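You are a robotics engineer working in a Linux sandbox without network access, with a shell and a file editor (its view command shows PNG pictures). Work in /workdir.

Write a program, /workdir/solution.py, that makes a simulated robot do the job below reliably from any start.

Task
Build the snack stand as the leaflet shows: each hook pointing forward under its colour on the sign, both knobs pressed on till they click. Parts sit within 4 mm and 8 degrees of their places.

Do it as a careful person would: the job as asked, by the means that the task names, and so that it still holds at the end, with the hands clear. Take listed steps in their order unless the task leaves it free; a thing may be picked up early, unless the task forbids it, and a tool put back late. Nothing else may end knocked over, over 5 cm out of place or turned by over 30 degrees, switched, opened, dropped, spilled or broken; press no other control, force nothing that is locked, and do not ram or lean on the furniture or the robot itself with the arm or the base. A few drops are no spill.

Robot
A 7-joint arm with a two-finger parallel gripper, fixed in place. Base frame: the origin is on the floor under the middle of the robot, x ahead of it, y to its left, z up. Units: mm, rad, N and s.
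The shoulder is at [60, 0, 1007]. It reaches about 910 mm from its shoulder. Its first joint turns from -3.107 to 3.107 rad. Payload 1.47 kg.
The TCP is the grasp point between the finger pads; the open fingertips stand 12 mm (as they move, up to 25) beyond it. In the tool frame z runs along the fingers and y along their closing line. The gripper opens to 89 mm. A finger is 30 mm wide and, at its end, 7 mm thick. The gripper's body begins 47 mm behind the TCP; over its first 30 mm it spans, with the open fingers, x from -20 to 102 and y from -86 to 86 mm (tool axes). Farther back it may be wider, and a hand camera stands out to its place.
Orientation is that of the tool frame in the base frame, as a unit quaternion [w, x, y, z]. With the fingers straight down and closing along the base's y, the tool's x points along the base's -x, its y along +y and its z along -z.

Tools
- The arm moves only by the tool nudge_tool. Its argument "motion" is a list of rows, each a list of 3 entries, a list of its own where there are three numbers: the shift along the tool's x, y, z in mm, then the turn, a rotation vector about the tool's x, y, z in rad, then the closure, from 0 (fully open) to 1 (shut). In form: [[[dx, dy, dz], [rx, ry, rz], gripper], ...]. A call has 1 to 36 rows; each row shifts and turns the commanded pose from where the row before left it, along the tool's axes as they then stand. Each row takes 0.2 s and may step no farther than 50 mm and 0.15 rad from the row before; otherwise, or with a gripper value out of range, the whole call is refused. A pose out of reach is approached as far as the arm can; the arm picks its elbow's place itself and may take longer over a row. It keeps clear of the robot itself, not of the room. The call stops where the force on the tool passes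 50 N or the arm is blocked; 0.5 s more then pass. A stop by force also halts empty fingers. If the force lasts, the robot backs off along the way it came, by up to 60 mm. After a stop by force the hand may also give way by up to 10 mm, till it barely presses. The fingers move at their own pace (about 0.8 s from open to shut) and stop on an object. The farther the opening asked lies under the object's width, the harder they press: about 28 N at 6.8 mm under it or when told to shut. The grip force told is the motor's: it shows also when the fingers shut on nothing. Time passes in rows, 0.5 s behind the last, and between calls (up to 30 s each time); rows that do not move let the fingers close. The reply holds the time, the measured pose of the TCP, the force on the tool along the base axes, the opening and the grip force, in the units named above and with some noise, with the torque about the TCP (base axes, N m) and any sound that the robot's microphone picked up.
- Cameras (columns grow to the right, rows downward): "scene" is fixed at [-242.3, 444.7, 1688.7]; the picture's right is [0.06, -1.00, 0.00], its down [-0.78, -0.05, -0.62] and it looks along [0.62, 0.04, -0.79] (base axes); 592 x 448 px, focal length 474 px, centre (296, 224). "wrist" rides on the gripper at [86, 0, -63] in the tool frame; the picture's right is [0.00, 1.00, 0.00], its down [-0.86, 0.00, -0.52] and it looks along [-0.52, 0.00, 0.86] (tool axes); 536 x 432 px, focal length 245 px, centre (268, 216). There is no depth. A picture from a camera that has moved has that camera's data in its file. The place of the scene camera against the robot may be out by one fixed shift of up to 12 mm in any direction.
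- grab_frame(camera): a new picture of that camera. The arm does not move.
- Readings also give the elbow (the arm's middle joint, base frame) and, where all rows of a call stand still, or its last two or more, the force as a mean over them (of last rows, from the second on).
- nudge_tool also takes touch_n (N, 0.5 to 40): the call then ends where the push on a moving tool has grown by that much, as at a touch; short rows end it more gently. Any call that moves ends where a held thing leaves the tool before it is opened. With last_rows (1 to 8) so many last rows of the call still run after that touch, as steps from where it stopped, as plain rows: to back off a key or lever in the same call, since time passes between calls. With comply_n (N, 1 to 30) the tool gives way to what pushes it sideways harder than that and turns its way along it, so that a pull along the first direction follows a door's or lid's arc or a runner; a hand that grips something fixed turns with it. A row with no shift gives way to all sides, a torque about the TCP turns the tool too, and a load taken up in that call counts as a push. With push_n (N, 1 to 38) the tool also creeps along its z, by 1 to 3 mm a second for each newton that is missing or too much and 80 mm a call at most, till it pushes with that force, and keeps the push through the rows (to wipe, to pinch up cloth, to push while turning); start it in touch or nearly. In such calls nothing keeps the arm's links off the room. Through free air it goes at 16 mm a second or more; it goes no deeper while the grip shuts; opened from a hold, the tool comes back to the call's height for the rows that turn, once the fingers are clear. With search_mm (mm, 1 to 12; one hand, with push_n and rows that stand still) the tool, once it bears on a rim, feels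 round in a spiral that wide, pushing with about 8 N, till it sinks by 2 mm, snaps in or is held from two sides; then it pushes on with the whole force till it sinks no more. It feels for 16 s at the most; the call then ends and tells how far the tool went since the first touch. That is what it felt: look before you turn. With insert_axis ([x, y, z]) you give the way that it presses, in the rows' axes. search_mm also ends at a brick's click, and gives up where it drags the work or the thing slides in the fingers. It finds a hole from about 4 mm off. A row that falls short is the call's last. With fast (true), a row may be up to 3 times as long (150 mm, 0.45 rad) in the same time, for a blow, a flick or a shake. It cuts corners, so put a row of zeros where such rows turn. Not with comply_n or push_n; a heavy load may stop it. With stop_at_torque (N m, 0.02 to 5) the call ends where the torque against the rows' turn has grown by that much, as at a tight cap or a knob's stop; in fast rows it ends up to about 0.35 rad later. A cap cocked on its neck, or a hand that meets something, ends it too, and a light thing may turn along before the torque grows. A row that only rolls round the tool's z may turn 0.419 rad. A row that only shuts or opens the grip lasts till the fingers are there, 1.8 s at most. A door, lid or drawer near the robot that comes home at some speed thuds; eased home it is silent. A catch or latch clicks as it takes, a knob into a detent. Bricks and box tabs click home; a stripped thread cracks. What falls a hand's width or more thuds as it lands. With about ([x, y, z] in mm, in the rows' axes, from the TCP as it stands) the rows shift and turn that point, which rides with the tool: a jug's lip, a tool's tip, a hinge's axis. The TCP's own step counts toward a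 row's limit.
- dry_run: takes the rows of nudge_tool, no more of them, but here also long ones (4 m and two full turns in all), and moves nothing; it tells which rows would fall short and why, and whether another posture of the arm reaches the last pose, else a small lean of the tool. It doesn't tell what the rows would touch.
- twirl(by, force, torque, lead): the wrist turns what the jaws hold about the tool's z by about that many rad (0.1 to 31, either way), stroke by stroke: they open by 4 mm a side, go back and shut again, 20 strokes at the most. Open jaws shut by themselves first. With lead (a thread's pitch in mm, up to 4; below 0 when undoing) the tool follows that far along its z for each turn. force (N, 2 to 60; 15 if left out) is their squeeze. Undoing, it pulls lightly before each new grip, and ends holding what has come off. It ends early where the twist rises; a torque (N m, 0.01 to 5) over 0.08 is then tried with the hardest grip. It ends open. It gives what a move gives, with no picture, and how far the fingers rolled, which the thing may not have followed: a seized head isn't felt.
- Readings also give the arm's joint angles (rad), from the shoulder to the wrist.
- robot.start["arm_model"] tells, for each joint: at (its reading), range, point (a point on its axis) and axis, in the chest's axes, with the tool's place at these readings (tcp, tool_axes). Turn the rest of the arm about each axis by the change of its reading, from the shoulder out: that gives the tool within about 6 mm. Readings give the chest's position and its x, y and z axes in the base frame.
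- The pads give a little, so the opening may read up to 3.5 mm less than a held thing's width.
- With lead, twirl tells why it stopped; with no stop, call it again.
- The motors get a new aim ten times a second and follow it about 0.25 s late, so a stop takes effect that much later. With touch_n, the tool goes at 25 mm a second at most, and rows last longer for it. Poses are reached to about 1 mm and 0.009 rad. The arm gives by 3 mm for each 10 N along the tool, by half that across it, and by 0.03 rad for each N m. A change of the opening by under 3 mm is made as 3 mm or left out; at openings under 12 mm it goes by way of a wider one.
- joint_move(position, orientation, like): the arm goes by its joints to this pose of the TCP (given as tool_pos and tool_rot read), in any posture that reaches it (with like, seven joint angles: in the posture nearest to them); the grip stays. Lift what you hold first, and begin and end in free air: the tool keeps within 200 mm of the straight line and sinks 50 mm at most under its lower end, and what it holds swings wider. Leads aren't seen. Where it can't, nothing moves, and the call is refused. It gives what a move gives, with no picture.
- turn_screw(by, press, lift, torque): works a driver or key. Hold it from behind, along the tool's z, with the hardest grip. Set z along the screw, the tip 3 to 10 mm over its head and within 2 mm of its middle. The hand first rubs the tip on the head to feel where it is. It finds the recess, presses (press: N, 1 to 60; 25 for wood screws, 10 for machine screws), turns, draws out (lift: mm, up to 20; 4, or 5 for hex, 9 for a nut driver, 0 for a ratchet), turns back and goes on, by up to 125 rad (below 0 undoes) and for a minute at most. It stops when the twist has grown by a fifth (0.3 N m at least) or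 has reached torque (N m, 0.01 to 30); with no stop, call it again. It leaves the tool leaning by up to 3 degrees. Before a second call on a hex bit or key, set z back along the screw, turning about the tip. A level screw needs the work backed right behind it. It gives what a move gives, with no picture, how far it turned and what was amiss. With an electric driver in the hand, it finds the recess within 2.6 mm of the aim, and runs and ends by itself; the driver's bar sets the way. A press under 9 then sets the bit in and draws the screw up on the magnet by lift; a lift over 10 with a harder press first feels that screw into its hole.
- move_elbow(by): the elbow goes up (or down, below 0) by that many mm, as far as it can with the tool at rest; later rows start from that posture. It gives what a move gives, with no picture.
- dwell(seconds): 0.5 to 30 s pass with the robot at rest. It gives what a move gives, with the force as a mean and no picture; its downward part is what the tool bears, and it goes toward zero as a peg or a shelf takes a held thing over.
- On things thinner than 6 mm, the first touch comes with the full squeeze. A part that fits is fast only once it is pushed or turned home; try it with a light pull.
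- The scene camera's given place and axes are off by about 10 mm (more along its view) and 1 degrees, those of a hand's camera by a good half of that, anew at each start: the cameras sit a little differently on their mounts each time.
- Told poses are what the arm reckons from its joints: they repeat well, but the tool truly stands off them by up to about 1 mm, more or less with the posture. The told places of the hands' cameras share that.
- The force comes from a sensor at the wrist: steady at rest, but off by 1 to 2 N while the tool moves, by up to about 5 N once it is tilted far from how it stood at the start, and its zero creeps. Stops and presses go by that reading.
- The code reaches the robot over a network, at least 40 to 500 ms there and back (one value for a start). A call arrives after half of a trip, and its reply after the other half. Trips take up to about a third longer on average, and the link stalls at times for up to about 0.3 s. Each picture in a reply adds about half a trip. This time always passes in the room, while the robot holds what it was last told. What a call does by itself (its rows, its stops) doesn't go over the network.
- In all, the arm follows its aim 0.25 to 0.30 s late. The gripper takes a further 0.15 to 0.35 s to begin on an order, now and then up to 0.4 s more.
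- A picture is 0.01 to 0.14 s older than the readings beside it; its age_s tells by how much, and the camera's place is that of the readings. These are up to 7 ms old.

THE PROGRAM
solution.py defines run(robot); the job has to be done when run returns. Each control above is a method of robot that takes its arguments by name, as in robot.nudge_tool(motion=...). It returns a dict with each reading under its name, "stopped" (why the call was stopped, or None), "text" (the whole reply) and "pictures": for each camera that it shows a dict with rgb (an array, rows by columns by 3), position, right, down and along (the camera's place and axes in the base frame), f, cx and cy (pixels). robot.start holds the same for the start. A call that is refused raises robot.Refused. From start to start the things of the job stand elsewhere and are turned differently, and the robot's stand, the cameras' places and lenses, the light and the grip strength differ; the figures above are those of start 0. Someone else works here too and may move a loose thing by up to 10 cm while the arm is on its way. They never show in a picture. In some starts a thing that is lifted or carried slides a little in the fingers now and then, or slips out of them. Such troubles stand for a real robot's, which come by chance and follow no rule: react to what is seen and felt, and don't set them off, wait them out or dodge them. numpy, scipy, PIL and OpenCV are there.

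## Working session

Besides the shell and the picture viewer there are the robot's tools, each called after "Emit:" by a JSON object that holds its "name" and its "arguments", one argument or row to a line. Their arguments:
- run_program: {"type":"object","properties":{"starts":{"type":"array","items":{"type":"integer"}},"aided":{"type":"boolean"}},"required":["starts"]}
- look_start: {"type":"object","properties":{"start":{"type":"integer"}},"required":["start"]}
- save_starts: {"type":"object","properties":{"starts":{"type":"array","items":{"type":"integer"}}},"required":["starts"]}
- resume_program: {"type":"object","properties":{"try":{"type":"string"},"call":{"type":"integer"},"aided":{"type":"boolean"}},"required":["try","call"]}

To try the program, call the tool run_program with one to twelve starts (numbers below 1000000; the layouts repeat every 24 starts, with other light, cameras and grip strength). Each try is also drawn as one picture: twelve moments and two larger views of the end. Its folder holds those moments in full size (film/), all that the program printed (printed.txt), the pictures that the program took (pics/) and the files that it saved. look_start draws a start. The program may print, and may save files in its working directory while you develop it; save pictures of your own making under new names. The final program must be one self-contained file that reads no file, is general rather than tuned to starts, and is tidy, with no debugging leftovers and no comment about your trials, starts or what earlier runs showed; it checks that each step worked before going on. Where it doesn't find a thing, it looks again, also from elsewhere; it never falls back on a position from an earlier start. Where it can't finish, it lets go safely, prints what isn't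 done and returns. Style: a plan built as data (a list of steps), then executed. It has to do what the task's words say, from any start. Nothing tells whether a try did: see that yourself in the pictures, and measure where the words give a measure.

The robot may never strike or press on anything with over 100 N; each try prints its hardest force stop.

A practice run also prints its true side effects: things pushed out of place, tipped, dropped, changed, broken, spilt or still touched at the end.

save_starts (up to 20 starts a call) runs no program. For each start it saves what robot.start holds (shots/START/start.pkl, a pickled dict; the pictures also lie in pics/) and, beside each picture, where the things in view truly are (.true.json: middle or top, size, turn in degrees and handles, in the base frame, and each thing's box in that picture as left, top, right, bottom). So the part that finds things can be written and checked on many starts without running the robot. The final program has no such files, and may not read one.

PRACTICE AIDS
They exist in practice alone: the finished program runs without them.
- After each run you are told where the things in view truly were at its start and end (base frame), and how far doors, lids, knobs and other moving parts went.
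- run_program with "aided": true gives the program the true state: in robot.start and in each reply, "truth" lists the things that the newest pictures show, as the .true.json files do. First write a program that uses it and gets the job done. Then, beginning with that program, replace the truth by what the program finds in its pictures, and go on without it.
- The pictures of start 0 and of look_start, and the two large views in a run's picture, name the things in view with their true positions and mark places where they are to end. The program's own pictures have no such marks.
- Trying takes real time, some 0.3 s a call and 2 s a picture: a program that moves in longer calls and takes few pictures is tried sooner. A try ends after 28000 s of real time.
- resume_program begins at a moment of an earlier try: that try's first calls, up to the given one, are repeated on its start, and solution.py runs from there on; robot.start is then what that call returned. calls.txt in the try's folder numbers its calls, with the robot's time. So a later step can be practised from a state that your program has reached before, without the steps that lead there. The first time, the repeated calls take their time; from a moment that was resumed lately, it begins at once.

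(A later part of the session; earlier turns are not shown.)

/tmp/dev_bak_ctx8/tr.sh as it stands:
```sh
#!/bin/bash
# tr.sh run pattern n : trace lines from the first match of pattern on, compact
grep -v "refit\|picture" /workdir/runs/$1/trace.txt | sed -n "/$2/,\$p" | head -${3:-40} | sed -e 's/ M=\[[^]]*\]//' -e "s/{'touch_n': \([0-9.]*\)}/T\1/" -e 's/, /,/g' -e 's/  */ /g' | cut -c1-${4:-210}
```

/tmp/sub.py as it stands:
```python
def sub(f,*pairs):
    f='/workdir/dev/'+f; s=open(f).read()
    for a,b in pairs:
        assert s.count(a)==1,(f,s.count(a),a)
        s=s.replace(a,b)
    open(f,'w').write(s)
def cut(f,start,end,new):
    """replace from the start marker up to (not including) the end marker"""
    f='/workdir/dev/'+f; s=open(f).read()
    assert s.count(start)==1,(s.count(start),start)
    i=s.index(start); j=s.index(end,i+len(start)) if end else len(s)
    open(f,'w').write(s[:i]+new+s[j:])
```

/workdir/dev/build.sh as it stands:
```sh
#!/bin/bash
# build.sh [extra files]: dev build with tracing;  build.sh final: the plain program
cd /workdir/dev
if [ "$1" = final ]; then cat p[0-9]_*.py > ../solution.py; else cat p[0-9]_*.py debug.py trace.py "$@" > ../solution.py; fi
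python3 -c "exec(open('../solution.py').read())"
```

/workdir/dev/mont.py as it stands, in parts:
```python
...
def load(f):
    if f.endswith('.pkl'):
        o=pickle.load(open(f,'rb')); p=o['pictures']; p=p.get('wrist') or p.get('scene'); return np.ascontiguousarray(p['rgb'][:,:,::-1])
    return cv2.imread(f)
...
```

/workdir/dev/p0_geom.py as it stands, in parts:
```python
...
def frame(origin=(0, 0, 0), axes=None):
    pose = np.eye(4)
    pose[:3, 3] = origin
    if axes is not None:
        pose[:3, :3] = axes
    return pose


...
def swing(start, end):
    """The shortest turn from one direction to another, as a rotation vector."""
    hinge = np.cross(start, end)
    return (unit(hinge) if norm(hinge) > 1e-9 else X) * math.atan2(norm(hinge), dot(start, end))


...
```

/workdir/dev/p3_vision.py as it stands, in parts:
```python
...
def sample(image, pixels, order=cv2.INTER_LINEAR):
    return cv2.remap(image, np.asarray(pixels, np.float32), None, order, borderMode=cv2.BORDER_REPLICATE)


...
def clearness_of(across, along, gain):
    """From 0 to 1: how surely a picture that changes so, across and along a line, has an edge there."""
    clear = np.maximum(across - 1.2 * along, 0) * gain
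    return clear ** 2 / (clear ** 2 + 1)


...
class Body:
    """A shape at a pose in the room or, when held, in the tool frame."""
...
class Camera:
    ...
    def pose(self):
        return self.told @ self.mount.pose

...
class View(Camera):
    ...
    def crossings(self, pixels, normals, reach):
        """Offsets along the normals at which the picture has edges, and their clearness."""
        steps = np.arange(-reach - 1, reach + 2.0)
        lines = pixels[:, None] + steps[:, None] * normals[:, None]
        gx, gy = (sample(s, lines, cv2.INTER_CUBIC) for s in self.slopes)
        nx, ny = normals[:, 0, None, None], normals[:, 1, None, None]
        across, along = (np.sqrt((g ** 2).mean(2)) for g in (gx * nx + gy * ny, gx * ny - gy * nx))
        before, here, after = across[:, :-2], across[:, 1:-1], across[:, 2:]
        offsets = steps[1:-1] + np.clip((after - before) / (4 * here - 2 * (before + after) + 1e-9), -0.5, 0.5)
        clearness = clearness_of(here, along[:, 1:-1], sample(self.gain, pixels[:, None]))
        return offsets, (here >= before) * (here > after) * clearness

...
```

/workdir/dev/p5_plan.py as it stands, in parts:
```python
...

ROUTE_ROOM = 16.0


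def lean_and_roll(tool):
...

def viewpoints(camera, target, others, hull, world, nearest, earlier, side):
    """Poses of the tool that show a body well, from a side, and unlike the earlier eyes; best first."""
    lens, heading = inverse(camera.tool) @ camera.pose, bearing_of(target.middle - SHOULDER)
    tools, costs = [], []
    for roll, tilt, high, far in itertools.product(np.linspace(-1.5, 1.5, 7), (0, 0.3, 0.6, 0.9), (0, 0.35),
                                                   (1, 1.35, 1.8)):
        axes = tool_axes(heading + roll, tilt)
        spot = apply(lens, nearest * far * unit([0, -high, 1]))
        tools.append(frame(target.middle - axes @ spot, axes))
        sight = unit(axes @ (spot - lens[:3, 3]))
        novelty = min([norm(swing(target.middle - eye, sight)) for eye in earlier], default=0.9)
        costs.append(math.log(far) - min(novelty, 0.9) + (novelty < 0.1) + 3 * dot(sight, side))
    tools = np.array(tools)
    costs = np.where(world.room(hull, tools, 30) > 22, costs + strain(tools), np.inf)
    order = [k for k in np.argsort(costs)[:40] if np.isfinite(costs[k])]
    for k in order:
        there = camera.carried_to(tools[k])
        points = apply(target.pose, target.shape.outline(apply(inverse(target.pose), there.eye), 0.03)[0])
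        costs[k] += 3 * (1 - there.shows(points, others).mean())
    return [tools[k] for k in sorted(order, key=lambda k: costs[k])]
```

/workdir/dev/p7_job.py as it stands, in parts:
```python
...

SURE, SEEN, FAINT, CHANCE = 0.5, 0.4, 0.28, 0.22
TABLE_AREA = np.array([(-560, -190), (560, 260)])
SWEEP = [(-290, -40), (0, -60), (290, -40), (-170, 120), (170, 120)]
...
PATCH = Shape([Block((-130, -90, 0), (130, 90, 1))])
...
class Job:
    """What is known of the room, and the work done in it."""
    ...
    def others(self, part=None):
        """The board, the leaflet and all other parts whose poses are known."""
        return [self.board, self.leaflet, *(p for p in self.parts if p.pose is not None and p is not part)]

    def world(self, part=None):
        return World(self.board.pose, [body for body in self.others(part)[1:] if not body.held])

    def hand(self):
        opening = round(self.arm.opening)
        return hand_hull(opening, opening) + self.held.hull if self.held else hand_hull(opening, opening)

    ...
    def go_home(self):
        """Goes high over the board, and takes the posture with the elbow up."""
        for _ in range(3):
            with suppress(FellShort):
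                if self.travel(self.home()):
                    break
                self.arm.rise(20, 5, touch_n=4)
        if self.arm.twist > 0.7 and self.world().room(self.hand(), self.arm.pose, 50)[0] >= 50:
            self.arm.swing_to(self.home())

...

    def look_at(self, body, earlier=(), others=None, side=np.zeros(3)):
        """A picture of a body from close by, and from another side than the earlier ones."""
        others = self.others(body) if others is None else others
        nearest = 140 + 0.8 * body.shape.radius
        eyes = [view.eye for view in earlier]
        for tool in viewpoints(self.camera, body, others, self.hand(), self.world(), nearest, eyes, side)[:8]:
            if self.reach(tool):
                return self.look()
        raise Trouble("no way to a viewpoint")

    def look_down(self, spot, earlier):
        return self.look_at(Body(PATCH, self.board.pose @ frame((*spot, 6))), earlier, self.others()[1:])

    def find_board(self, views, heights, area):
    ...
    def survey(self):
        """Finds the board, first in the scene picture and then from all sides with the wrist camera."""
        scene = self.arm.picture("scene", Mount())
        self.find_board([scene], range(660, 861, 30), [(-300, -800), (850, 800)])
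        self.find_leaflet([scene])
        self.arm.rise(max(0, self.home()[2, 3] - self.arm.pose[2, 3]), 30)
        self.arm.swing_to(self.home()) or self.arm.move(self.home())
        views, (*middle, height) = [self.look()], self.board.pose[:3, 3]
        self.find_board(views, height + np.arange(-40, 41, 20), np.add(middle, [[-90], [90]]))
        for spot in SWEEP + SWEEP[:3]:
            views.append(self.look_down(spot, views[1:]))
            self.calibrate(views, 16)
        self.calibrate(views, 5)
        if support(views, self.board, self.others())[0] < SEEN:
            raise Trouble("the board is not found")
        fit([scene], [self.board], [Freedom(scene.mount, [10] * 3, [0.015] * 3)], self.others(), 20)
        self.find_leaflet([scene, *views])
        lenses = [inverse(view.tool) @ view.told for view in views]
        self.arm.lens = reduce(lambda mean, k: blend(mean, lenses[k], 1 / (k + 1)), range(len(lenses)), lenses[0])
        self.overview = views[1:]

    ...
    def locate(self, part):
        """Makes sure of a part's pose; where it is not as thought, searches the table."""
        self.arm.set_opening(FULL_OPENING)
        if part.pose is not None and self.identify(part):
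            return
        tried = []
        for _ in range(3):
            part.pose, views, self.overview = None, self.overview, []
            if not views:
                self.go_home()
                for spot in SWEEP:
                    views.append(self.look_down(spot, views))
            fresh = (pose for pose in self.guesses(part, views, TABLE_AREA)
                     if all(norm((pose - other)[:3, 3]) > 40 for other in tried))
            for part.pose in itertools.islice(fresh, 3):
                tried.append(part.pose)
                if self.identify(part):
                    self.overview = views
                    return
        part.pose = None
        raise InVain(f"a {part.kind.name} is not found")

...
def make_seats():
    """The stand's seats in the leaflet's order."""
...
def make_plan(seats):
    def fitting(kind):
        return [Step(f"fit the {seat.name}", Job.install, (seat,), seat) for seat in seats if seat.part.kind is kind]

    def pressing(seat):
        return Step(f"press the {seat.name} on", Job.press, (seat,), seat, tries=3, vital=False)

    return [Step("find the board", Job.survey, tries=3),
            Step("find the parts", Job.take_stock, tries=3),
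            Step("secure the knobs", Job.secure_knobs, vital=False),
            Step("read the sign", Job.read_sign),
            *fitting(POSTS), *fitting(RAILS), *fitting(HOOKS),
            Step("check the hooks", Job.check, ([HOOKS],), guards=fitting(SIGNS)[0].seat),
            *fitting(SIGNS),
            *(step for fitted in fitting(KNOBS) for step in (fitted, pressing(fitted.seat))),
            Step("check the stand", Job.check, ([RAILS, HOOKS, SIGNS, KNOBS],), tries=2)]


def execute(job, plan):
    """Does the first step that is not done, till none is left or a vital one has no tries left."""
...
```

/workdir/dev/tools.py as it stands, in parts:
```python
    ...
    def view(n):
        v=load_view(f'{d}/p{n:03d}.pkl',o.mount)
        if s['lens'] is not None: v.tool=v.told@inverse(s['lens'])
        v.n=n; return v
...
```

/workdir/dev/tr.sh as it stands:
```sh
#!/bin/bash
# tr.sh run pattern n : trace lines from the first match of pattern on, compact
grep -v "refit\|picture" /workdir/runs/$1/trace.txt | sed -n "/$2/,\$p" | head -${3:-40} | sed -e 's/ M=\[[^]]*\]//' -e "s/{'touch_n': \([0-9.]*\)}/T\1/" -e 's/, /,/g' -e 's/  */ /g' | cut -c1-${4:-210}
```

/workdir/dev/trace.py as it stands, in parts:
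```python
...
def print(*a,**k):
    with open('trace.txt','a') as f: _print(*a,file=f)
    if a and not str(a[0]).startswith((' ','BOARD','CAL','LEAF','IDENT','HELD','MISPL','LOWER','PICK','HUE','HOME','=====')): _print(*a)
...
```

```bash
cd /workdir/dev; cat > /tmp/e5.py <<'EOF'
exec(open('/tmp/sub.py').read())
sub('p3_vision.py',
('np.maximum(across - 1.2 * along, 0) * gain','np.maximum(across - along, 0) * gain'),
('''        gx, gy = (sample(s, lines, cv2.INTER_CUBIC) for s in self.slopes)
''','''        aside = normals[:, None, ::-1] * [2, -2]
        gx, gy = (sum(sample(s, lines + k * aside, cv2.INTER_CUBIC) for k in (-1, 0, 1)) / 3 for s in self.slopes)
'''),
('sample(self.gain, pixels[:, None]))','2.2 * sample(self.gain, pixels[:, None]))'))
sub('p7_job.py',('SURE, SEEN, FAINT, CHANCE = 0.5, 0.4, 0.28, 0.22','SURE, SEEN, FAINT, CHANCE = 0.58, 0.45, 0.35, 0.27'))
EOF
python3 /tmp/e5.py; grep "CAL\|BOARD\|LEAF" ../runs/020_start8/trace.txt | cut -c1-150; grep "HELD\|LOWERED" ../runs/020_start8/trace.txt | cut -c1-130 | head -12
```

```text
BOARD [301.3  468.75 732.06] yaw -0.7529 support 0.35
LEAFLET [-339.0, 181.9, -8.0] [-520, 13, -50] (np.float64(0.6008120118264009), 160)
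BOARD [322.18 432.29 755.31] yaw -0.7874 support 0.49
CAL [320.94 437.45 755.81] yaw -0.7796 mount [ 1.05 -4.11 -0.79] [ -3.39 -11.93  -9.38] support 0.63
CAL [322.39 436.77 751.  ] yaw -0.7834 mount [ 2.38 -5.37  4.16] [ -3.7  -12.    -5.28] support 0.60
CAL [322.24 436.56 751.4 ] yaw -0.7853 mount [ 2.62 -5.09  3.77] [ -3.52 -12.09  -3.48] support 0.61
CAL [322.32 436.54 751.3 ] yaw -0.7859 mount [ 2.9  -4.95  3.71] [ -3.33 -12.6   -2.76] support 0.59
CAL [322.39 436.59 751.18] yaw -0.7857 mount [ 2.7  -5.1   3.73] [ -3.58 -12.23  -2.85] support 0.58
CAL [322.29 436.57 752.77] yaw -0.7852 mount [ 2.58 -4.18  2.4 ] [ -2.86 -12.18  -3.31] support 0.56
CAL [322.32 436.58 752.77] yaw -0.7852 mount [ 2.5  -4.22  2.33] [ -2.95 -11.98  -3.39] support 0.57
CAL [322.31 436.6  752.82] yaw -0.7850 mount [ 2.47 -4.15  2.26] [ -2.83 -11.91  -3.43] support 0.57
CAL [322.31 436.6  752.81] yaw -0.7850 mount [ 2.47 -4.16  2.27] [ -2.84 -11.91  -3.43] support 0.57
LEAFLET [-340.9, 169.6, -8.0] [-520, 3, -10] (np.float64(0.6291475370906374), 248)
LEAFLET [-340.9, 169.6, -8.0] [-520, 3, -10] lens [ 86.23  -0.34 -62.49]
HELD post off 2.4 vs grip [-0.15  0.13 -1.15] [3.26 5.42 0.94] 0.63/101 | est-true [-0.2, 1.6, 5.6] true [-126.0, 49.0, 181.0] yaw
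HELD post off 2.8 vs grip [ 0.16  0.36 -0.36] [ 7.11 -2.28  1.88] 0.54/115 | est-true [-0.5, 1.0, 4.6] true [-125.0, 99.0, 179.0] 
LOWERED left 1.0 of 38 [-125.5, 100.9, 6.5] [6, 0, 1964]
HELD post off 2.9 vs grip [ 0.86 -0.06  0.26] [  1.59 -10.2    0.52] 0.45/99 | est-true [-0.2, 1.3, 3.8] true [124.0, 48.0, 182.0]
HELD post off 0.7 vs grip [ 1.06 -0.21  0.35] [ -0.29 -12.02  -0.03] 0.54/115 | est-true [-0.1, 0.3, 4.6] true [126.0, 100.0, 180.
LOWERED left 0.1 of 38 [124.5, 101.4, 5.6] [1, 5, -1572]
HELD rail off 4.4 vs grip [ 0.04  0.06 -0.46] [-4.31 25.52 -0.96] 0.51/112 | est-true [-0.4, 0.9, 0.6] true [-0.0, 48.0, 293.0] ya
HELD rail off 0.9 vs grip [-0.07  0.11 -0.35] [-6.21 29.16 -2.27] 0.52/109 | est-true [-0.4, 1.4, 0.6] true [0.0, 98.0, 294.0] yaw
LOWERED left 0.8 of 108 [0.6, 98.3, 166.3] [3, 4, -3]
HELD hook off 3.1 vs grip [-1.32  0.04  0.25] [10.92 33.62  4.04] 0.51/194 | est-true [-0.4, 1.0, 2.9] true [-78.0, 4.0, 213.0] ya
HELD hook off 1.7 vs grip [-1.44  0.5   0.46] [28.46 47.36  2.83] 0.55/193 | est-true [0.0, 0.8, 1.4] true [-78.0, 55.0, 214.0] ya
LOWERED left -1.0 of 22 [-77.3, 97.8, 198.5] [2, 6, 1]
```

```bash
cd /workdir/dev; grep -n "SURE, SEEN\|aside" p*.py | cut -c1-120; cat only_survey.py; cat > /tmp/e6.py <<'EOF'
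exec(open('/tmp/sub.py').read())
sub('p5_plan.py',
('''def viewpoints(camera, target, others, hull, world, nearest, earlier, side):
    """Poses of the tool that show a body well, from a side, and unlike the earlier eyes; best first."""
''','''def viewpoints(camera, target, others, hull, world, earlier, side=np.zeros(3), tilts=(0, 0.3, 0.6, 0.9)):
    """Poses of the tool that show a body well, from a side, and unlike the earlier views; best first."""
'''),
('''    tools, costs = [], []
    for roll, tilt, high, far in itertools.product(np.linspace(-1.5, 1.5, 7), (0, 0.3, 0.6, 0.9), (0, 0.35),
                                                   (1, 1.35, 1.8)):
''','''    tools, costs, nearest = [], [], 140 + 0.8 * target.shape.radius
    for roll, tilt, high, far in itertools.product(np.linspace(-1.5, 1.5, 7), tilts, (0, 0.35), (1, 1.35, 1.8)):
'''),
('''swing(target.middle - eye, sight)) for eye in earlier]''','''swing(target.middle - view.eye, sight)) for view in earlier]'''))
sub('p7_job.py',
('''others=None, side=np.zeros(3)):''','''others=None, **wishes):'''),
('''        nearest = 140 + 0.8 * body.shape.radius
        eyes = [view.eye for view in earlier]
        for tool in viewpoints(self.camera, body, others, self.hand(), self.world(), nearest, eyes, side)[:8]:
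''','''        for tool in viewpoints(self.camera, body, others, self.hand(), self.world(), earlier, **wishes)[:8]:
'''),
('''    def look_down(self, spot, earlier):
        return self.look_at(Body(PATCH, self.board.pose @ frame((*spot, 6))), earlier, self.others()[1:])
''','''    def look_down(self, spot, earlier, **wishes):
        return self.look_at(Body(PATCH, self.board.pose @ frame((*spot, 6))), earlier, self.others()[1:], **wishes)
'''),
('''        for spot in SWEEP + SWEEP[:3]:
            views.append(self.look_down(spot, views[1:]))
''','''        for spot, tilts in [*((spot, (0, 0.3)) for spot in SWEEP), *((spot, (0.9,)) for spot in SLANTED_SWEEP)]:
            views.append(self.look_down(spot, views[1:], tilts=tilts))
'''),
('''HOPS = ''','''SLANTED_SWEEP = [(290, -10), (110, -10), (-110, -10), (-290, -10)]
HOPS = '''))
EOF
python3 /tmp/e6.py; cat > only_stock.py <<'EOF'

def _run(robot):
    seats=make_seats(); job=Job(robot,seats); plan=make_plan(seats)[:2]
    print([s.what for s in execute(job,plan)], job.board.pose[:3,3].round(1))
EOF
./build.sh only_stock.py
```

```text
p3_vision.py:111:        aside = normals[:, None, ::-1] * [2, -2]
p3_vision.py:112:        gx, gy = (sum(sample(s, lines + k * aside, cv2.INTER_CUBIC) for k in (-1, 0, 1)) / 3 for s in s
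p5_plan.py:33:    up, aside, along = np.moveaxis((tools[..., None, :3, 2] @ forearm[..., :3, :3])[..., 0, :], -1, 0)
p5_plan.py:34:    twist = np.arctan2(np.abs(aside), np.abs(up) + 0.1)
p5_plan.py:97:PAD_SPOTS = [((aside, 0, depth), cost + abs(aside) / 25) for aside in (0, -7, 7)
p7_job.py:5:SURE, SEEN, FAINT, CHANCE = 0.58, 0.45, 0.35, 0.27
p7_job.py:431:    def set_aside(self, part, goals, later):
p7_job.py:448:                self.set_aside(part, goals, later)
p7_job.py:451:        """Sets aside a loose part that bars the way to this one."""
p7_job.py:456:                return self.set_aside(seat.part, self.goals(seat), self.world(seat.part))
_plan=make_plan
def make_plan(seats): return _plan(seats)[:2]
```

Emit:
{"name": "run_program", "arguments": {
  "starts": [8,10,7,2,19,11,13,15],
  "aided": true
}}

```text
start 8: the program ran to its end; ended at 136 s after 46 calls; force stops 0; side effects: none; picture: runs/021_start8/film.png
truly, at the start (base frame, mm): stand post middle [562.0, 350.0, 880.0], turned -45.0 degrees; stand post middle [626.0, 287.0, 880.0], turned -45.0 degrees; packet hook middle [565.0, 155.0, 778.0], turned -45.0 degrees; packet hook middle [452.0, 268.0, 778.0], turned -45.0 degrees; packet hook middle [508.0, 212.0, 778.0], turned -45.0 degrees; hook rail middle [68.0, 583.0, 760.0], turned -72.0 degrees; snack sign middle [155.0, 686.0, 784.0], turned -45.0 degrees; end knob middle [344.0, 320.0, 760.0], turned 62.0 degrees; end knob middle [368.0, 274.0, 760.0], turned 50.0 degrees
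truly, at the end (base frame, mm): stand post middle [562.0, 350.0, 880.0], turned -45.0 degrees; stand post middle [626.0, 287.0, 880.0], turned -45.0 degrees; packet hook middle [565.0, 155.0, 778.0], turned -45.0 degrees; packet hook middle [452.0, 268.0, 778.0], turned -45.0 degrees; packet hook middle [508.0, 212.0, 778.0], turned -45.0 degrees; hook rail middle [68.0, 583.0, 760.0], turned -72.0 degrees; snack sign middle [155.0, 686.0, 784.0], turned -45.0 degrees; end knob middle [344.0, 320.0, 760.0], turned 62.0 degrees; end knob middle [368.0, 274.0, 760.0], turned 50.0 degrees; grey work board middle [322.0, 435.0, 761.0], turned -45.0 degrees; stand foot middle [362.0, 476.0, 768.0], turned -45.0 degrees
truly, parts that move: left curtain slides from 0 (shut) to 806 (open) mm: 644.6 at the start, 644.6 to 644.6 on the way, 644.6 at the end
[] [322.6 436.5 750.9]

start 10: the program ran to its end; ended at 120 s after 53 calls; force stops 0; side effects: none; picture: runs/021_start10/film.png
truly, at the start (base frame, mm): stand post middle [668.0, 315.0, 880.0], turned -45.0 degrees; stand post middle [732.0, 251.0, 880.0], turned -45.0 degrees; packet hook middle [671.0, 120.0, 778.0], turned -45.0 degrees; packet hook middle [558.0, 233.0, 778.0], turned -45.0 degrees; packet hook middle [614.0, 176.0, 778.0], turned -45.0 degrees; hook rail middle [110.0, 565.0, 760.0], turned 155.0 degrees; snack sign middle [262.0, 651.0, 784.0], turned -45.0 degrees; end knob middle [435.0, 320.0, 760.0], turned -31.0 degrees; end knob middle [273.0, 385.0, 760.0], turned 115.0 degrees; grey work board middle [428.0, 400.0, 761.0], turned -45.0 degrees; stand foot middle [468.0, 440.0, 768.0], turned -45.0 degrees
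truly, at the end (base frame, mm): stand post middle [668.0, 315.0, 880.0], turned -45.0 degrees; stand post middle [732.0, 251.0, 880.0], turned -45.0 degrees; packet hook middle [671.0, 120.0, 778.0], turned -45.0 degrees; packet hook middle [558.0, 233.0, 778.0], turned -45.0 degrees; packet hook middle [614.0, 176.0, 778.0], turned -45.0 degrees; hook rail middle [110.0, 565.0, 760.0], turned 155.0 degrees; snack sign middle [262.0, 651.0, 784.0], turned -45.0 degrees; end knob middle [435.0, 320.0, 760.0], turned -31.0 degrees; end knob middle [273.0, 385.0, 760.0], turned 115.0 degrees; grey work board middle [428.0, 400.0, 761.0], turned -45.0 degrees; stand foot middle [468.0, 440.0, 768.0], turned -45.0 degrees
[] [428.6 398.4 748.3]

start 7: the program ran to its end; ended at 123 s after 47 calls; force stops 0; side effects: none; picture: runs/021_start7/film.png
truly, at the start (base frame, mm): stand post middle [633.0, 279.0, 880.0], turned -45.0 degrees; stand post middle [696.0, 216.0, 880.0], turned -45.0 degrees; packet hook middle [636.0, 84.0, 778.0], turned -45.0 degrees; packet hook middle [523.0, 197.0, 778.0], turned -45.0 degrees; packet hook middle [579.0, 141.0, 778.0], turned -45.0 degrees; hook rail middle [92.0, 595.0, 760.0], turned -23.0 degrees; snack sign middle [226.0, 615.0, 784.0], turned -45.0 degrees; end knob middle [376.0, 277.0, 760.0], turned -40.0 degrees; end knob middle [192.0, 355.0, 760.0], turned 23.0 degrees; grey work board middle [392.0, 364.0, 761.0], turned -45.0 degrees; stand foot middle [433.0, 405.0, 768.0], turned -45.0 degrees
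truly, at the end (base frame, mm): stand post middle [633.0, 279.0, 880.0], turned -45.0 degrees; stand post middle [696.0, 216.0, 880.0], turned -45.0 degrees; packet hook middle [636.0, 84.0, 778.0], turned -45.0 degrees; packet hook middle [523.0, 197.0, 778.0], turned -45.0 degrees; packet hook middle [579.0, 141.0, 778.0], turned -45.0 degrees; hook rail middle [92.0, 595.0, 760.0], turned -23.0 degrees; snack sign middle [226.0, 615.0, 784.0], turned -45.0 degrees; end knob middle [376.0, 277.0, 760.0], turned -40.0 degrees; end knob middle [192.0, 355.0, 760.0], turned 23.0 degrees; grey work board middle [392.0, 364.0, 761.0], turned -45.0 degrees; stand foot middle [433.0, 405.0, 768.0], turned -45.0 degrees
truly, parts that move: left curtain slides from 0 (shut) to 806 (open) mm: 644.6 at the start, 644.6 to 644.6 on the way, 644.6 at the end
[] [393.4 364.2 748.2]

start 2: the program ran to its end; ended at 146 s after 58 calls; force stops 0; side effects: none; picture: runs/021_start2/film.png
truly, at the start (base frame, mm): stand post middle [545.0, -300.0, 880.0], turned -90.0 degrees; stand post middle [545.0, -390.0, 880.0], turned -90.0 degrees; packet hook middle [409.0, -440.0, 778.0], turned -90.0 degrees; packet hook middle [409.0, -280.0, 778.0], turned -90.0 degrees; packet hook middle [409.0, -360.0, 778.0], turned -90.0 degrees; hook rail middle [312.0, 268.0, 760.0], turned 94.0 degrees; snack sign middle [495.0, 225.0, 784.0], turned -90.0 degrees; end knob middle [311.0, 2.0, 760.0], turned 5.0 degrees; end knob middle [276.0, -258.0, 760.0], turned 148.0 degrees; grey work board middle [435.0, -70.0, 761.0], turned -90.0 degrees; stand foot middle [492.0, -70.0, 768.0], turned -90.0 degrees
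truly, at the end (base frame, mm): stand post middle [545.0, -300.0, 880.0], turned -90.0 degrees; stand post middle [545.0, -390.0, 880.0], turned -90.0 degrees; packet hook middle [409.0, -440.0, 778.0], turned -90.0 degrees; packet hook middle [409.0, -280.0, 778.0], turned -90.0 degrees; packet hook middle [409.0, -360.0, 778.0], turned -90.0 degrees; hook rail middle [312.0, 268.0, 760.0], turned 94.0 degrees; snack sign middle [495.0, 225.0, 784.0], turned -90.0 degrees; end knob middle [311.0, 2.0, 760.0], turned 5.0 degrees; end knob middle [276.0, -258.0, 760.0], turned 148.0 degrees; grey work board middle [435.0, -70.0, 761.0], turned -90.0 degrees; stand foot middle [492.0, -70.0, 768.0], turned -90.0 degrees
truly, parts that move: left curtain slides from 0 (shut) to 806 (open) mm: 644.6 at the start, 644.6 to 644.6 on the way, 644.6 at the end
[] [434.9 -70.1 749.4]

start 19: the program ran to its end; ended at 142 s after 62 calls; force stops 0; side effects: none; picture: runs/021_start19/film.png
truly, at the start (base frame, mm): stand post middle [545.0, -150.0, 880.0], turned -90.0 degrees; stand post middle [545.0, -240.0, 880.0], turned -90.0 degrees; packet hook middle [409.0, -290.0, 778.0], turned -90.0 degrees; packet hook middle [409.0, -130.0, 778.0], turned -90.0 degrees; packet hook middle [409.0, -210.0, 778.0], turned -90.0 degrees; hook rail middle [327.0, 408.0, 760.0], turned -87.0 degrees; snack sign middle [495.0, 375.0, 784.0], turned -90.0 degrees; end knob middle [307.0, 192.0, 760.0], turned 51.0 degrees; end knob middle [291.0, -89.0, 760.0], turned 91.0 degrees
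truly, at the end (base frame, mm): stand post middle [545.0, -150.0, 880.0], turned -90.0 degrees; stand post middle [545.0, -240.0, 880.0], turned -90.0 degrees; packet hook middle [409.0, -290.0, 778.0], turned -90.0 degrees; packet hook middle [409.0, -130.0, 778.0], turned -90.0 degrees; packet hook middle [409.0, -210.0, 778.0], turned -90.0 degrees; hook rail middle [327.0, 408.0, 760.0], turned -87.0 degrees; snack sign middle [495.0, 375.0, 784.0], turned -90.0 degrees; end knob middle [307.0, 192.0, 760.0], turned 51.0 degrees; end knob middle [291.0, -89.0, 760.0], turned 91.0 degrees; grey work board middle [435.0, 80.0, 761.0], turned -90.0 degrees; stand foot middle [493.0, 80.0, 768.0], turned -90.0 degrees
truly, parts that move: left curtain slides from 0 (shut) to 806 (open) mm: 644.6 at the start, 644.6 to 644.6 on the way, 644.6 at the end
[] [435.3  81.5 748.7]

start 11: the program ran to its end; ended at 127 s after 53 calls; force stops 0; side effects: none; picture: runs/021_start11/film.png
truly, at the start (base frame, mm): stand post middle [668.0, 315.0, 880.0], turned -45.0 degrees; stand post middle [732.0, 251.0, 880.0], turned -45.0 degrees; packet hook middle [671.0, 120.0, 778.0], turned -45.0 degrees; packet hook middle [558.0, 233.0, 778.0], turned -45.0 degrees; packet hook middle [615.0, 176.0, 778.0], turned -45.0 degrees; hook rail middle [87.0, 555.0, 760.0], turned -52.0 degrees; snack sign middle [262.0, 651.0, 784.0], turned -45.0 degrees; end knob middle [490.0, 180.0, 760.0], turned -65.0 degrees; end knob middle [556.0, 172.0, 760.0], turned -31.0 degrees
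truly, at the end (base frame, mm): stand post middle [668.0, 315.0, 880.0], turned -45.0 degrees; stand post middle [732.0, 251.0, 880.0], turned -45.0 degrees; packet hook middle [671.0, 120.0, 778.0], turned -45.0 degrees; packet hook middle [558.0, 233.0, 778.0], turned -45.0 degrees; packet hook middle [615.0, 176.0, 778.0], turned -45.0 degrees; hook rail middle [87.0, 555.0, 760.0], turned -52.0 degrees; snack sign middle [262.0, 651.0, 784.0], turned -45.0 degrees; end knob middle [490.0, 180.0, 760.0], turned -65.0 degrees; end knob middle [556.0, 172.0, 760.0], turned -31.0 degrees; grey work board middle [428.0, 400.0, 761.0], turned -45.0 degrees; stand foot middle [468.0, 440.0, 768.0], turned -45.0 degrees
[] [427.4 399.9 749.1]

start 13: the program ran to its end; ended at 127 s after 49 calls; force stops 0; side effects: none; picture: runs/021_start13/film.png
truly, at the start (base frame, mm): stand post middle [668.0, 315.0, 880.0], turned -45.0 degrees; stand post middle [732.0, 251.0, 880.0], turned -45.0 degrees; packet hook middle [671.0, 120.0, 778.0], turned -45.0 degrees; packet hook middle [558.0, 233.0, 778.0], turned -45.0 degrees; packet hook middle [615.0, 176.0, 778.0], turned -45.0 degrees; hook rail middle [193.0, 629.0, 760.0], turned 143.0 degrees; snack sign middle [262.0, 651.0, 784.0], turned -45.0 degrees; end knob middle [438.0, 237.0, 760.0], turned 140.0 degrees; end knob middle [457.0, 188.0, 760.0], turned 38.0 degrees
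truly, at the end (base frame, mm): stand post middle [668.0, 315.0, 880.0], turned -45.0 degrees; stand post middle [732.0, 251.0, 880.0], turned -45.0 degrees; packet hook middle [671.0, 120.0, 778.0], turned -45.0 degrees; packet hook middle [558.0, 233.0, 778.0], turned -45.0 degrees; packet hook middle [615.0, 176.0, 778.0], turned -45.0 degrees; hook rail middle [193.0, 629.0, 760.0], turned 143.0 degrees; snack sign middle [262.0, 651.0, 784.0], turned -45.0 degrees; end knob middle [438.0, 237.0, 760.0], turned 140.0 degrees; end knob middle [457.0, 188.0, 760.0], turned 38.0 degrees; grey work board middle [428.0, 400.0, 761.0], turned -45.0 degrees; stand foot middle [468.0, 440.0, 768.0], turned -45.0 degrees
[] [427.1 400.6 748. ]

start 15: the program ran to its end; ended at 125 s after 46 calls; force stops 0; side effects: none; picture: runs/021_start15/film.png
truly, at the start (base frame, mm): stand post middle [633.0, 279.0, 880.0], turned -45.0 degrees; stand post middle [696.0, 216.0, 880.0], turned -45.0 degrees; packet hook middle [636.0, 84.0, 778.0], turned -45.0 degrees; packet hook middle [523.0, 197.0, 778.0], turned -45.0 degrees; packet hook middle [579.0, 141.0, 778.0], turned -45.0 degrees; hook rail middle [130.0, 542.0, 760.0], turned -25.0 degrees; snack sign middle [226.0, 615.0, 784.0], turned -45.0 degrees; end knob middle [350.0, 265.0, 760.0], turned -105.0 degrees; end knob middle [223.0, 374.0, 760.0], turned -80.0 degrees; grey work board middle [392.0, 364.0, 761.0], turned -45.0 degrees
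truly, at the end (base frame, mm): stand post middle [633.0, 279.0, 880.0], turned -45.0 degrees; stand post middle [696.0, 216.0, 880.0], turned -45.0 degrees; packet hook middle [636.0, 84.0, 778.0], turned -45.0 degrees; packet hook middle [523.0, 197.0, 778.0], turned -45.0 degrees; packet hook middle [579.0, 141.0, 778.0], turned -45.0 degrees; hook rail middle [130.0, 542.0, 760.0], turned -25.0 degrees; snack sign middle [226.0, 615.0, 784.0], turned -45.0 degrees; end knob middle [350.0, 265.0, 760.0], turned -105.0 degrees; end knob middle [223.0, 374.0, 760.0], turned -80.0 degrees; grey work board middle [392.0, 364.0, 761.0], turned -45.0 degrees; stand foot middle [433.0, 405.0, 768.0], turned -45.0 degrees
truly, parts that move: left curtain slides from 0 (shut) to 806 (open) mm: 644.6 at the start, 644.6 to 644.6 on the way, 644.6 at the end
[] [392.2 364.6 748.9]
```

```bash
cd /workdir/dev; cat > /tmp/e7.py <<'EOF'
exec(open('/tmp/sub.py').read())
sub('p7_job.py',
('''        for _ in range(3):
            part.pose, views, self.overview = None, self.overview, []
''','''        for tilts in (STEEP, SLANTED, STEEP + SLANTED):
            part.pose, views, self.overview = None, self.overview, []
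'''),
('''views.append(self.look_down(spot, views))''','''views.append(self.look_down(spot, views, tilts=tilts))'''),
('''(spot, (0, 0.3))''','''(spot, STEEP)'''),('''(spot, (0.9,))''','''(spot, SLANTED[-1:])'''),
('''Job.take_stock, tries=3)''','''Job.take_stock)'''))
sub('p5_plan.py',('tilts=(0, 0.3, 0.6, 0.9))','tilts=STEEP + SLANTED)'),('ROUTE_ROOM = 16.0\n','ROUTE_ROOM = 16.0\nSTEEP, SLANTED = (0, 0.3), (0.6, 0.9)\n'))
EOF
python3 /tmp/e7.py; ./build.sh inject.py
```

```text
(no output)
```

Emit:
{"name": "run_program", "arguments": {
  "starts": [11,13,15,16,20,2],
  "aided": true
}}

```text
start 11: the program ran to its end; ended at 421 s after 200 calls; force stops 0; side effects: none; picture: runs/022_start11/film.png
truly, at the start (base frame, mm): stand post middle [668.0, 315.0, 880.0], turned -45.0 degrees; stand post middle [732.0, 251.0, 880.0], turned -45.0 degrees; packet hook middle [671.0, 120.0, 778.0], turned -45.0 degrees; packet hook middle [558.0, 233.0, 778.0], turned -45.0 degrees; packet hook middle [615.0, 176.0, 778.0], turned -45.0 degrees; hook rail middle [87.0, 555.0, 760.0], turned -52.0 degrees; snack sign middle [262.0, 651.0, 784.0], turned -45.0 degrees; end knob middle [490.0, 180.0, 760.0], turned -65.0 degrees; end knob middle [556.0, 172.0, 760.0], turned -31.0 degrees
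truly, at the end (base frame, mm): stand post middle [410.0, 558.0, 886.0], turned -124.0 degrees; stand post middle [587.0, 382.0, 886.0], turned -30.0 degrees; packet hook middle [671.0, 120.0, 778.0], turned -45.0 degrees; packet hook middle [558.0, 233.0, 778.0], turned -45.0 degrees; packet hook middle [614.0, 176.0, 778.0], turned -45.0 degrees; hook rail middle [87.0, 555.0, 760.0], turned -52.0 degrees; snack sign middle [262.0, 651.0, 784.0], turned -45.0 degrees; end knob middle [492.0, 181.0, 761.0], turned 24.0 degrees; end knob middle [557.0, 174.0, 760.0], turned 57.0 degrees; grey work board middle [428.0, 400.0, 761.0], turned -45.0 degrees; stand foot middle [468.0, 440.0, 768.0], turned -45.0 degrees
truly, parts that move: left curtain slides from 0 (shut) to 806 (open) mm: 644.6 at the start, 644.6 to 644.6 on the way, 644.6 at the end
fit the left post: INJECTED drop
fit the rail: no grip on the rail
fit the rail: no grip on the rail
fit the rail: no grip on the rail
fit the rail: no grip on the rail
fit the rail: no grip on the rail
fit the rail: no grip on the rail
fit the rail: no grip on the rail
not done: fit the rail, fit the left hook, fit the middle hook, fit the right hook, check the hooks, fit the sign, fit the left knob, press the left knob on, fit the right knob, press the right knob on, check the stand

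start 13: the program ran to its end; ended at 655 s after 523 calls; force stops 0; side effects: none; picture: runs/022_start13/film.png
truly, at the start (base frame, mm): stand post middle [668.0, 315.0, 880.0], turned -45.0 degrees; stand post middle [732.0, 251.0, 880.0], turned -45.0 degrees; packet hook middle [671.0, 120.0, 778.0], turned -45.0 degrees; packet hook middle [558.0, 233.0, 778.0], turned -45.0 degrees; packet hook middle [615.0, 176.0, 778.0], turned -45.0 degrees; hook rail middle [193.0, 629.0, 760.0], turned 143.0 degrees; snack sign middle [262.0, 651.0, 784.0], turned -45.0 degrees; end knob middle [438.0, 237.0, 760.0], turned 140.0 degrees; end knob middle [457.0, 188.0, 760.0], turned 38.0 degrees
truly, at the end (base frame, mm): stand post middle [274.0, 641.0, 886.0], turned -14.0 degrees; stand post middle [735.0, 251.0, 872.0], turned -77.0 degrees; packet hook middle [531.0, 199.0, 778.0], turned -46.0 degrees; packet hook middle [419.0, 313.0, 778.0], turned -46.0 degrees; packet hook middle [475.0, 256.0, 778.0], turned -46.0 degrees; hook rail middle [58.0, 713.0, 760.0], turned 142.0 degrees; snack sign middle [127.0, 734.0, 784.0], turned -46.0 degrees; end knob middle [302.0, 323.0, 761.0], turned 52.0 degrees; end knob middle [341.0, 241.0, 761.0], turned 131.0 degrees; grey work board middle [290.0, 482.0, 761.0], turned -46.0 degrees; stand foot middle [331.0, 522.0, 768.0], turned -46.0 degrees
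truly, parts that move: left curtain slides from 0 (shut) to 806 (open) mm: 644.6 at the start, 644.6 to 644.6 on the way, 644.6 at the end
fit the left post: INJECTED drop
fit the right post: the post does not go in
fit the right post: the post does not go in
fit the right post: the post does not go in
fit the right post: the post does not go in
fit the right post: the post does not go in
fit the right post: the post does not go in
fit the right post: the post does not go in
not done: fit the right post, fit the rail, fit the left hook, fit the middle hook, fit the right hook, check the hooks, fit the sign, fit the left knob, press the left knob on, fit the right knob, press the right knob on, check the stand

start 15: the program ran to its end; ended at 1344 s after 672 calls; force stops 0; side effects: none; picture: runs/022_start15/film.png
truly, at the start (base frame, mm): stand post middle [633.0, 279.0, 880.0], turned -45.0 degrees; stand post middle [696.0, 216.0, 880.0], turned -45.0 degrees; packet hook middle [636.0, 84.0, 778.0], turned -45.0 degrees; packet hook middle [523.0, 197.0, 778.0], turned -45.0 degrees; packet hook middle [579.0, 141.0, 778.0], turned -45.0 degrees; hook rail middle [130.0, 542.0, 760.0], turned -25.0 degrees; snack sign middle [226.0, 615.0, 784.0], turned -45.0 degrees; end knob middle [350.0, 265.0, 760.0], turned -105.0 degrees; end knob middle [223.0, 374.0, 760.0], turned -80.0 degrees; grey work board middle [392.0, 364.0, 761.0], turned -45.0 degrees
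truly, at the end (base frame, mm): stand post middle [377.0, 527.0, 886.0], turned -5.0 degrees; stand post middle [565.0, 364.0, 886.0], turned -152.0 degrees; packet hook middle [381.0, 462.0, 932.0], turned -41.0 degrees; packet hook middle [440.0, 412.0, 932.0], turned -41.0 degrees; packet hook middle [513.0, 297.0, 760.0], turned -134.0 degrees; hook rail middle [471.0, 446.0, 926.0], turned 139.0 degrees; snack sign middle [226.0, 617.0, 784.0], turned -45.0 degrees; end knob middle [352.0, 266.0, 761.0], turned -16.0 degrees; end knob middle [225.0, 375.0, 761.0], turned 6.0 degrees; grey work board middle [393.0, 366.0, 761.0], turned -45.0 degrees; stand foot middle [443.0, 413.0, 768.0], turned -41.0 degrees
truly, parts that move: left curtain slides from 0 (shut) to 806 (open) mm: 644.6 at the start, 644.6 to 644.6 on the way, 644.6 at the end
fit the right post: INJECTED drop
fit the rail: INJECTED drop
fit the left hook: INJECTED drop
fit the right hook: INJECTED drop
fit the right hook: the hook does not go in
fit the right hook: the hook does not go in
fit the right hook: stopped in row 20: the held thing left the tool; the commanded pose is now the measured one
fit the right hook: stopped in row 8: the held thing left the tool; the commanded pose is now the measured one
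fit the right hook: stopped in row 1: the held thing left the tool; the commanded pose is now the measured one
fit the right hook: stopped in row 1: the held thing left the tool; the commanded pose is now the measured one
not done: fit the right hook, check the hooks, fit the sign, fit the left knob, press the left knob on, fit the right knob, press the right knob on, check the stand

start 16: the program ran to its end; ended at 735 s after 472 calls; force stops 0; side effects: none; picture: runs/022_start16/film.png
truly, at the start (base frame, mm): stand post middle [597.0, 315.0, 880.0], turned -45.0 degrees; stand post middle [661.0, 251.0, 880.0], turned -45.0 degrees; packet hook middle [600.0, 120.0, 778.0], turned -45.0 degrees; packet hook middle [487.0, 233.0, 778.0], turned -45.0 degrees; packet hook middle [544.0, 176.0, 778.0], turned -45.0 degrees; hook rail middle [90.0, 617.0, 760.0], turned -55.0 degrees; snack sign middle [191.0, 651.0, 784.0], turned -45.0 degrees; end knob middle [215.0, 391.0, 760.0], turned -70.0 degrees; end knob middle [372.0, 210.0, 760.0], turned 70.0 degrees; grey work board middle [357.0, 400.0, 761.0], turned -45.0 degrees; stand foot middle [398.0, 440.0, 768.0], turned -45.0 degrees
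truly, at the end (base frame, mm): stand post middle [339.0, 558.0, 886.0], turned -15.0 degrees; stand post middle [743.0, 552.0, 748.0], turned -103.0 degrees; packet hook middle [600.0, 120.0, 778.0], turned -45.0 degrees; packet hook middle [487.0, 233.0, 778.0], turned -45.0 degrees; packet hook middle [571.0, 149.0, 778.0], turned -45.0 degrees; hook rail middle [90.0, 617.0, 760.0], turned -55.0 degrees; snack sign middle [191.0, 651.0, 784.0], turned -45.0 degrees; end knob middle [217.0, 392.0, 760.0], turned 19.0 degrees; end knob middle [374.0, 209.0, 760.0], turned -20.0 degrees; grey work board middle [357.0, 400.0, 761.0], turned -45.0 degrees; stand foot middle [398.0, 440.0, 768.0], turned -45.0 degrees
truly, parts that move: left curtain slides from 0 (shut) to 806 (open) mm: 644.6 at the start, 644.6 to 644.7 on the way, 644.7 at the end
fit the right post: the post does not go in
fit the right post: the post does not go in
fit the right post: the post does not go in
fit the right post: stopped in row 3: the held thing left the tool; the commanded pose is now the measured one
fit the right post: no grip on the post
fit the right post: no grip on the post
fit the right post: no grip on the post
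not done: fit the right post, fit the rail, fit the left hook, fit the middle hook, fit the right hook, check the hooks, fit the sign, fit the left knob, press the left knob on, fit the right knob, press the right knob on, check the stand

start 20: the program ran to its end; ended at 616 s after 267 calls; force stops 0; side effects: none; picture: runs/022_start20/film.png
truly, at the start (base frame, mm): stand post middle [668.0, 315.0, 880.0], turned -45.0 degrees; stand post middle [732.0, 251.0, 880.0], turned -45.0 degrees; packet hook middle [671.0, 120.0, 778.0], turned -45.0 degrees; packet hook middle [558.0, 233.0, 778.0], turned -45.0 degrees; packet hook middle [615.0, 176.0, 778.0], turned -45.0 degrees; hook rail middle [105.0, 571.0, 760.0], turned 164.0 degrees; snack sign middle [262.0, 651.0, 784.0], turned -45.0 degrees; end knob middle [485.0, 224.0, 760.0], turned -152.0 degrees; end knob middle [526.0, 138.0, 760.0], turned 23.0 degrees
truly, at the end (base frame, mm): stand post middle [455.0, 465.0, 763.0], turned -173.0 degrees; stand post middle [732.0, 251.0, 880.0], turned -45.0 degrees; packet hook middle [671.0, 120.0, 778.0], turned -45.0 degrees; packet hook middle [560.0, 230.0, 778.0], turned -45.0 degrees; packet hook middle [614.0, 176.0, 778.0], turned -45.0 degrees; hook rail middle [105.0, 571.0, 760.0], turned 164.0 degrees; snack sign middle [261.0, 651.0, 784.0], turned -45.0 degrees; end knob middle [484.0, 226.0, 761.0], turned 119.0 degrees; end knob middle [525.0, 140.0, 760.0], turned 112.0 degrees; grey work board middle [428.0, 400.0, 761.0], turned -45.0 degrees; stand foot middle [468.0, 440.0, 768.0], turned -45.0 degrees
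truly, parts that move: left curtain slides from 0 (shut) to 806 (open) mm: 644.6 at the start, 644.6 to 644.6 on the way, 644.6 at the end
fit the left post: INJECTED drop
fit the left post: no grip on the post
fit the left post: no grip on the post
fit the left post: no grip on the post
fit the left post: no grip on the post
fit the left post: no grip on the post
fit the left post: no grip on the post
not done: fit the left post, fit the right post, fit the rail, fit the left hook, fit the middle hook, fit the right hook, check the hooks, fit the sign, fit the left knob, press the left knob on, fit the right knob, press the right knob on, check the stand

start 2: the program ran to its end; ended at 1073 s after 544 calls; force stops 0; side effects: stand knob on the floor; picture: runs/022_start2/film.png
truly, at the start (base frame, mm): stand post middle [545.0, -300.0, 880.0], turned -90.0 degrees; stand post middle [545.0, -390.0, 880.0], turned -90.0 degrees; packet hook middle [409.0, -440.0, 778.0], turned -90.0 degrees; packet hook middle [409.0, -280.0, 778.0], turned -90.0 degrees; packet hook middle [409.0, -360.0, 778.0], turned -90.0 degrees; hook rail middle [312.0, 268.0, 760.0], turned 94.0 degrees; snack sign middle [495.0, 225.0, 784.0], turned -90.0 degrees; end knob middle [311.0, 2.0, 760.0], turned 5.0 degrees; end knob middle [276.0, -258.0, 760.0], turned 148.0 degrees; grey work board middle [435.0, -70.0, 761.0], turned -90.0 degrees; stand foot middle [492.0, -70.0, 768.0], turned -90.0 degrees
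truly, at the end (base frame, mm): stand post middle [535.0, 55.0, 886.0], turned 14.0 degrees; stand post middle [535.0, -195.0, 886.0], turned -75.0 degrees; packet hook middle [489.0, 9.0, 933.0], turned -90.0 degrees; packet hook middle [489.0, -72.0, 932.0], turned -90.0 degrees; packet hook middle [490.0, -149.0, 933.0], turned -90.0 degrees; hook rail middle [535.0, -70.0, 926.0], turned -90.0 degrees; snack sign middle [467.0, 224.0, 758.0], turned -90.0 degrees; end knob middle [311.0, 0.0, 761.0], turned -84.0 degrees; grey work board middle [435.0, -70.0, 761.0], turned -90.0 degrees; stand foot middle [493.0, -70.0, 768.0], turned -90.0 degrees
truly, parts that move: left curtain slides from 0 (shut) to 806 (open) mm: 644.6 at the start, 644.6 to 644.6 on the way, 644.6 at the end
secure the knobs: INJECTED drop
fit the rail: INJECTED drop
fit the right hook: INJECTED drop
check the hooks: the right hook is not seen in its place
check the hooks: the right hook is not seen in its place
fit the sign: INJECTED drop
fit the sign: the fingers did not close on the sign
fit the sign: the fingers did not close on the sign
fit the sign: the fingers did not close on the sign
fit the sign: the fingers did not close on the sign
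not done: check the hooks, fit the sign, fit the left knob, press the left knob on, fit the right knob, press the right knob on, check the stand
```

```bash
cd /workdir/dev
cat > hist2.py <<'EOF'
"""hist2.py RUN name: when the truth of things of that name changes"""
import sys,glob,pickle,re,numpy as np
last={}
for f in sorted(glob.glob(f'/workdir/runs/{sys.argv[1]}/p[0-9]*.pkl'),key=lambda f:int(re.search(r'/p(\d+)',f)[1])):
    o=pickle.load(open(f,'rb'))
    for name in sys.argv[2:]:
        T=[(np.round(t['centre']).astype(int).tolist(),t['yaw']) for t in o.get('truth') or [] if t['name']==name]
        if T and (name not in last or np.abs(np.subtract(T[0][0],last[name][0][0])).max()>1): print(f[-8:-4],name,T); last[name]=T
EOF
python3 hist2.py 022_start13 'grey work board' 'stand foot' | head -14; python3 hist2.py 022_start15 'grey work board' 'stand foot' | head;  python3 hist2.py 022_start16 'grey work board' 'stand foot' | head
```

```text
p004 grey work board [([428, 400, 761], -45.0)]
p004 stand foot [([468, 440, 768], -45.0)]
p119 grey work board [([290, 482, 761], -46.0)]
p119 stand foot [([331, 522, 768], -46.0)]
p001 grey work board [([392, 364, 761], -45.0)]
p004 stand foot [([433, 405, 768], -45.0)]
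p406 stand foot [([435, 407, 776], -45.0)]
p424 stand foot [([445, 411, 769], -41.0)]
p514 grey work board [([393, 366, 761], -45.0)]
p532 stand foot [([444, 413, 768], -41.0)]
p001 grey work board [([357, 400, 761], -45.0)]
p001 stand foot [([398, 440, 768], -45.0)]
```

```bash
cd /workdir/dev; S() { sed -e 's/ q=\[[^]]*\]//; s/ ez=[0-9]*//; s/ t=[0-9.]*//'; }; ./tr.sh 022_start13 "INJECTED" 24 200 | S
```

```text
fit the left post: INJECTED drop
HOME twist 0.3
 #71 nudge10 p=[384.5,356.2,1107.3] F=[-0.8,-0.7,0.7] o=0.0/22.3
 #72 nudge1 p=[384.6,357.3,1107.3] F=[-1.0,-0.7,0.5] o=88.8/0.1
 #73 nudge8 p=[589.7,272.2,1047.0] F=[-0.5,-0.7,0.1] o=88.8/0.1
 #75 nudge3 p=[661.7,310.3,1043.7] F=[-0.9,-0.8,0.7] o=88.8/0.1
IDENT post True [230.0,109.7,0.6] [0,-1,-1829] [0.53,0.42] | est-true [-1.0,0.3,0.3] true [231.0,109.0,132.0] yaw -49.0 tilt 0
===== fit the left post call 76 cpu 31
 #77 nudge3 p=[588.1,272.1,1048.5] F=[-0.9,-0.7,0.5] o=88.8/0.1
 #79 joint0 p=[587.8,272.3,1048.6] F=[-0.7,-0.8,0.4] o=88.8/0.0
 #80 nudge3 p=[661.8,309.9,1044.2] F=[-1.2,-0.7,0.9] o=88.8/0.0
IDENT post True [230.0,109.6,-0.4] [-1,-1,-1811] [0.51,0.44] | est-true [-1.0,0.4,-0.7] true [231.0,109.0,132.0] yaw -49.0 tilt 0
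PICK post cost 0.1 (0,0,228) spot [0.0,0.0,8.0] tilt 0.26 -> 0.26 goal [-125.0,100.0,5.5] [0,0,-1309]
 #82 nudge1 p=[662.0,309.7,1043.3] F=[-0.9,-0.5,0.4] o=36.5/0.0
 #83 nudge1 p=[655.1,309.5,1028.3] F=[-0.7,-0.6,0.6] o=36.5/0.0
 #85 nudge1 p=[655.9,310.2,1026.8] F=[-0.8,-0.4,0.4] o=36.5/0.2
 #86 nudge12 T4 p=[665.9,315.5,983.9] F=[-0.6,-0.5,0.5] o=36.5/0.0
 #87 nudge1 p=[665.7,315.3,983.7] F=[-0.8,-0.5,0.6] o=8.0/28.0
 #88 nudge9 T12 p=[665.5,314.9,1027.6] F=[-0.7,-0.4,-0.5] o=8.0/27.4
 #89 nudge1 p=[665.5,314.9,1057.2] F=[-0.7,-0.2,0.0] o=8.0/27.7
 #90 nudge12 p=[373.0,520.9,1036.9] F=[-0.5,-0.6,-0.4] o=8.0/27.9
HELD post off 2.1 vs grip [ 0.37 -0.04 -0.07] [3.34 3.39 0.83] 0.68/98 | est-true [-2.1,0.6,-0.6] true [-124.0,49.0,186.0] yaw -13.0 tilt 0
 #92 nudge2 p=[408.6,557.0,1036.7] F=[-1.0,-0.2,-0.7] o=8.0/27.9
HELD post off 0.9 vs grip [ 0.52 -0.06 -0.12] [5.06 1.33 1.25] 0.68/99 | est-true [-2.1,-0.0,-0.2] true [-123.0,100.0,185.0] yaw -13.0 tilt 1
```

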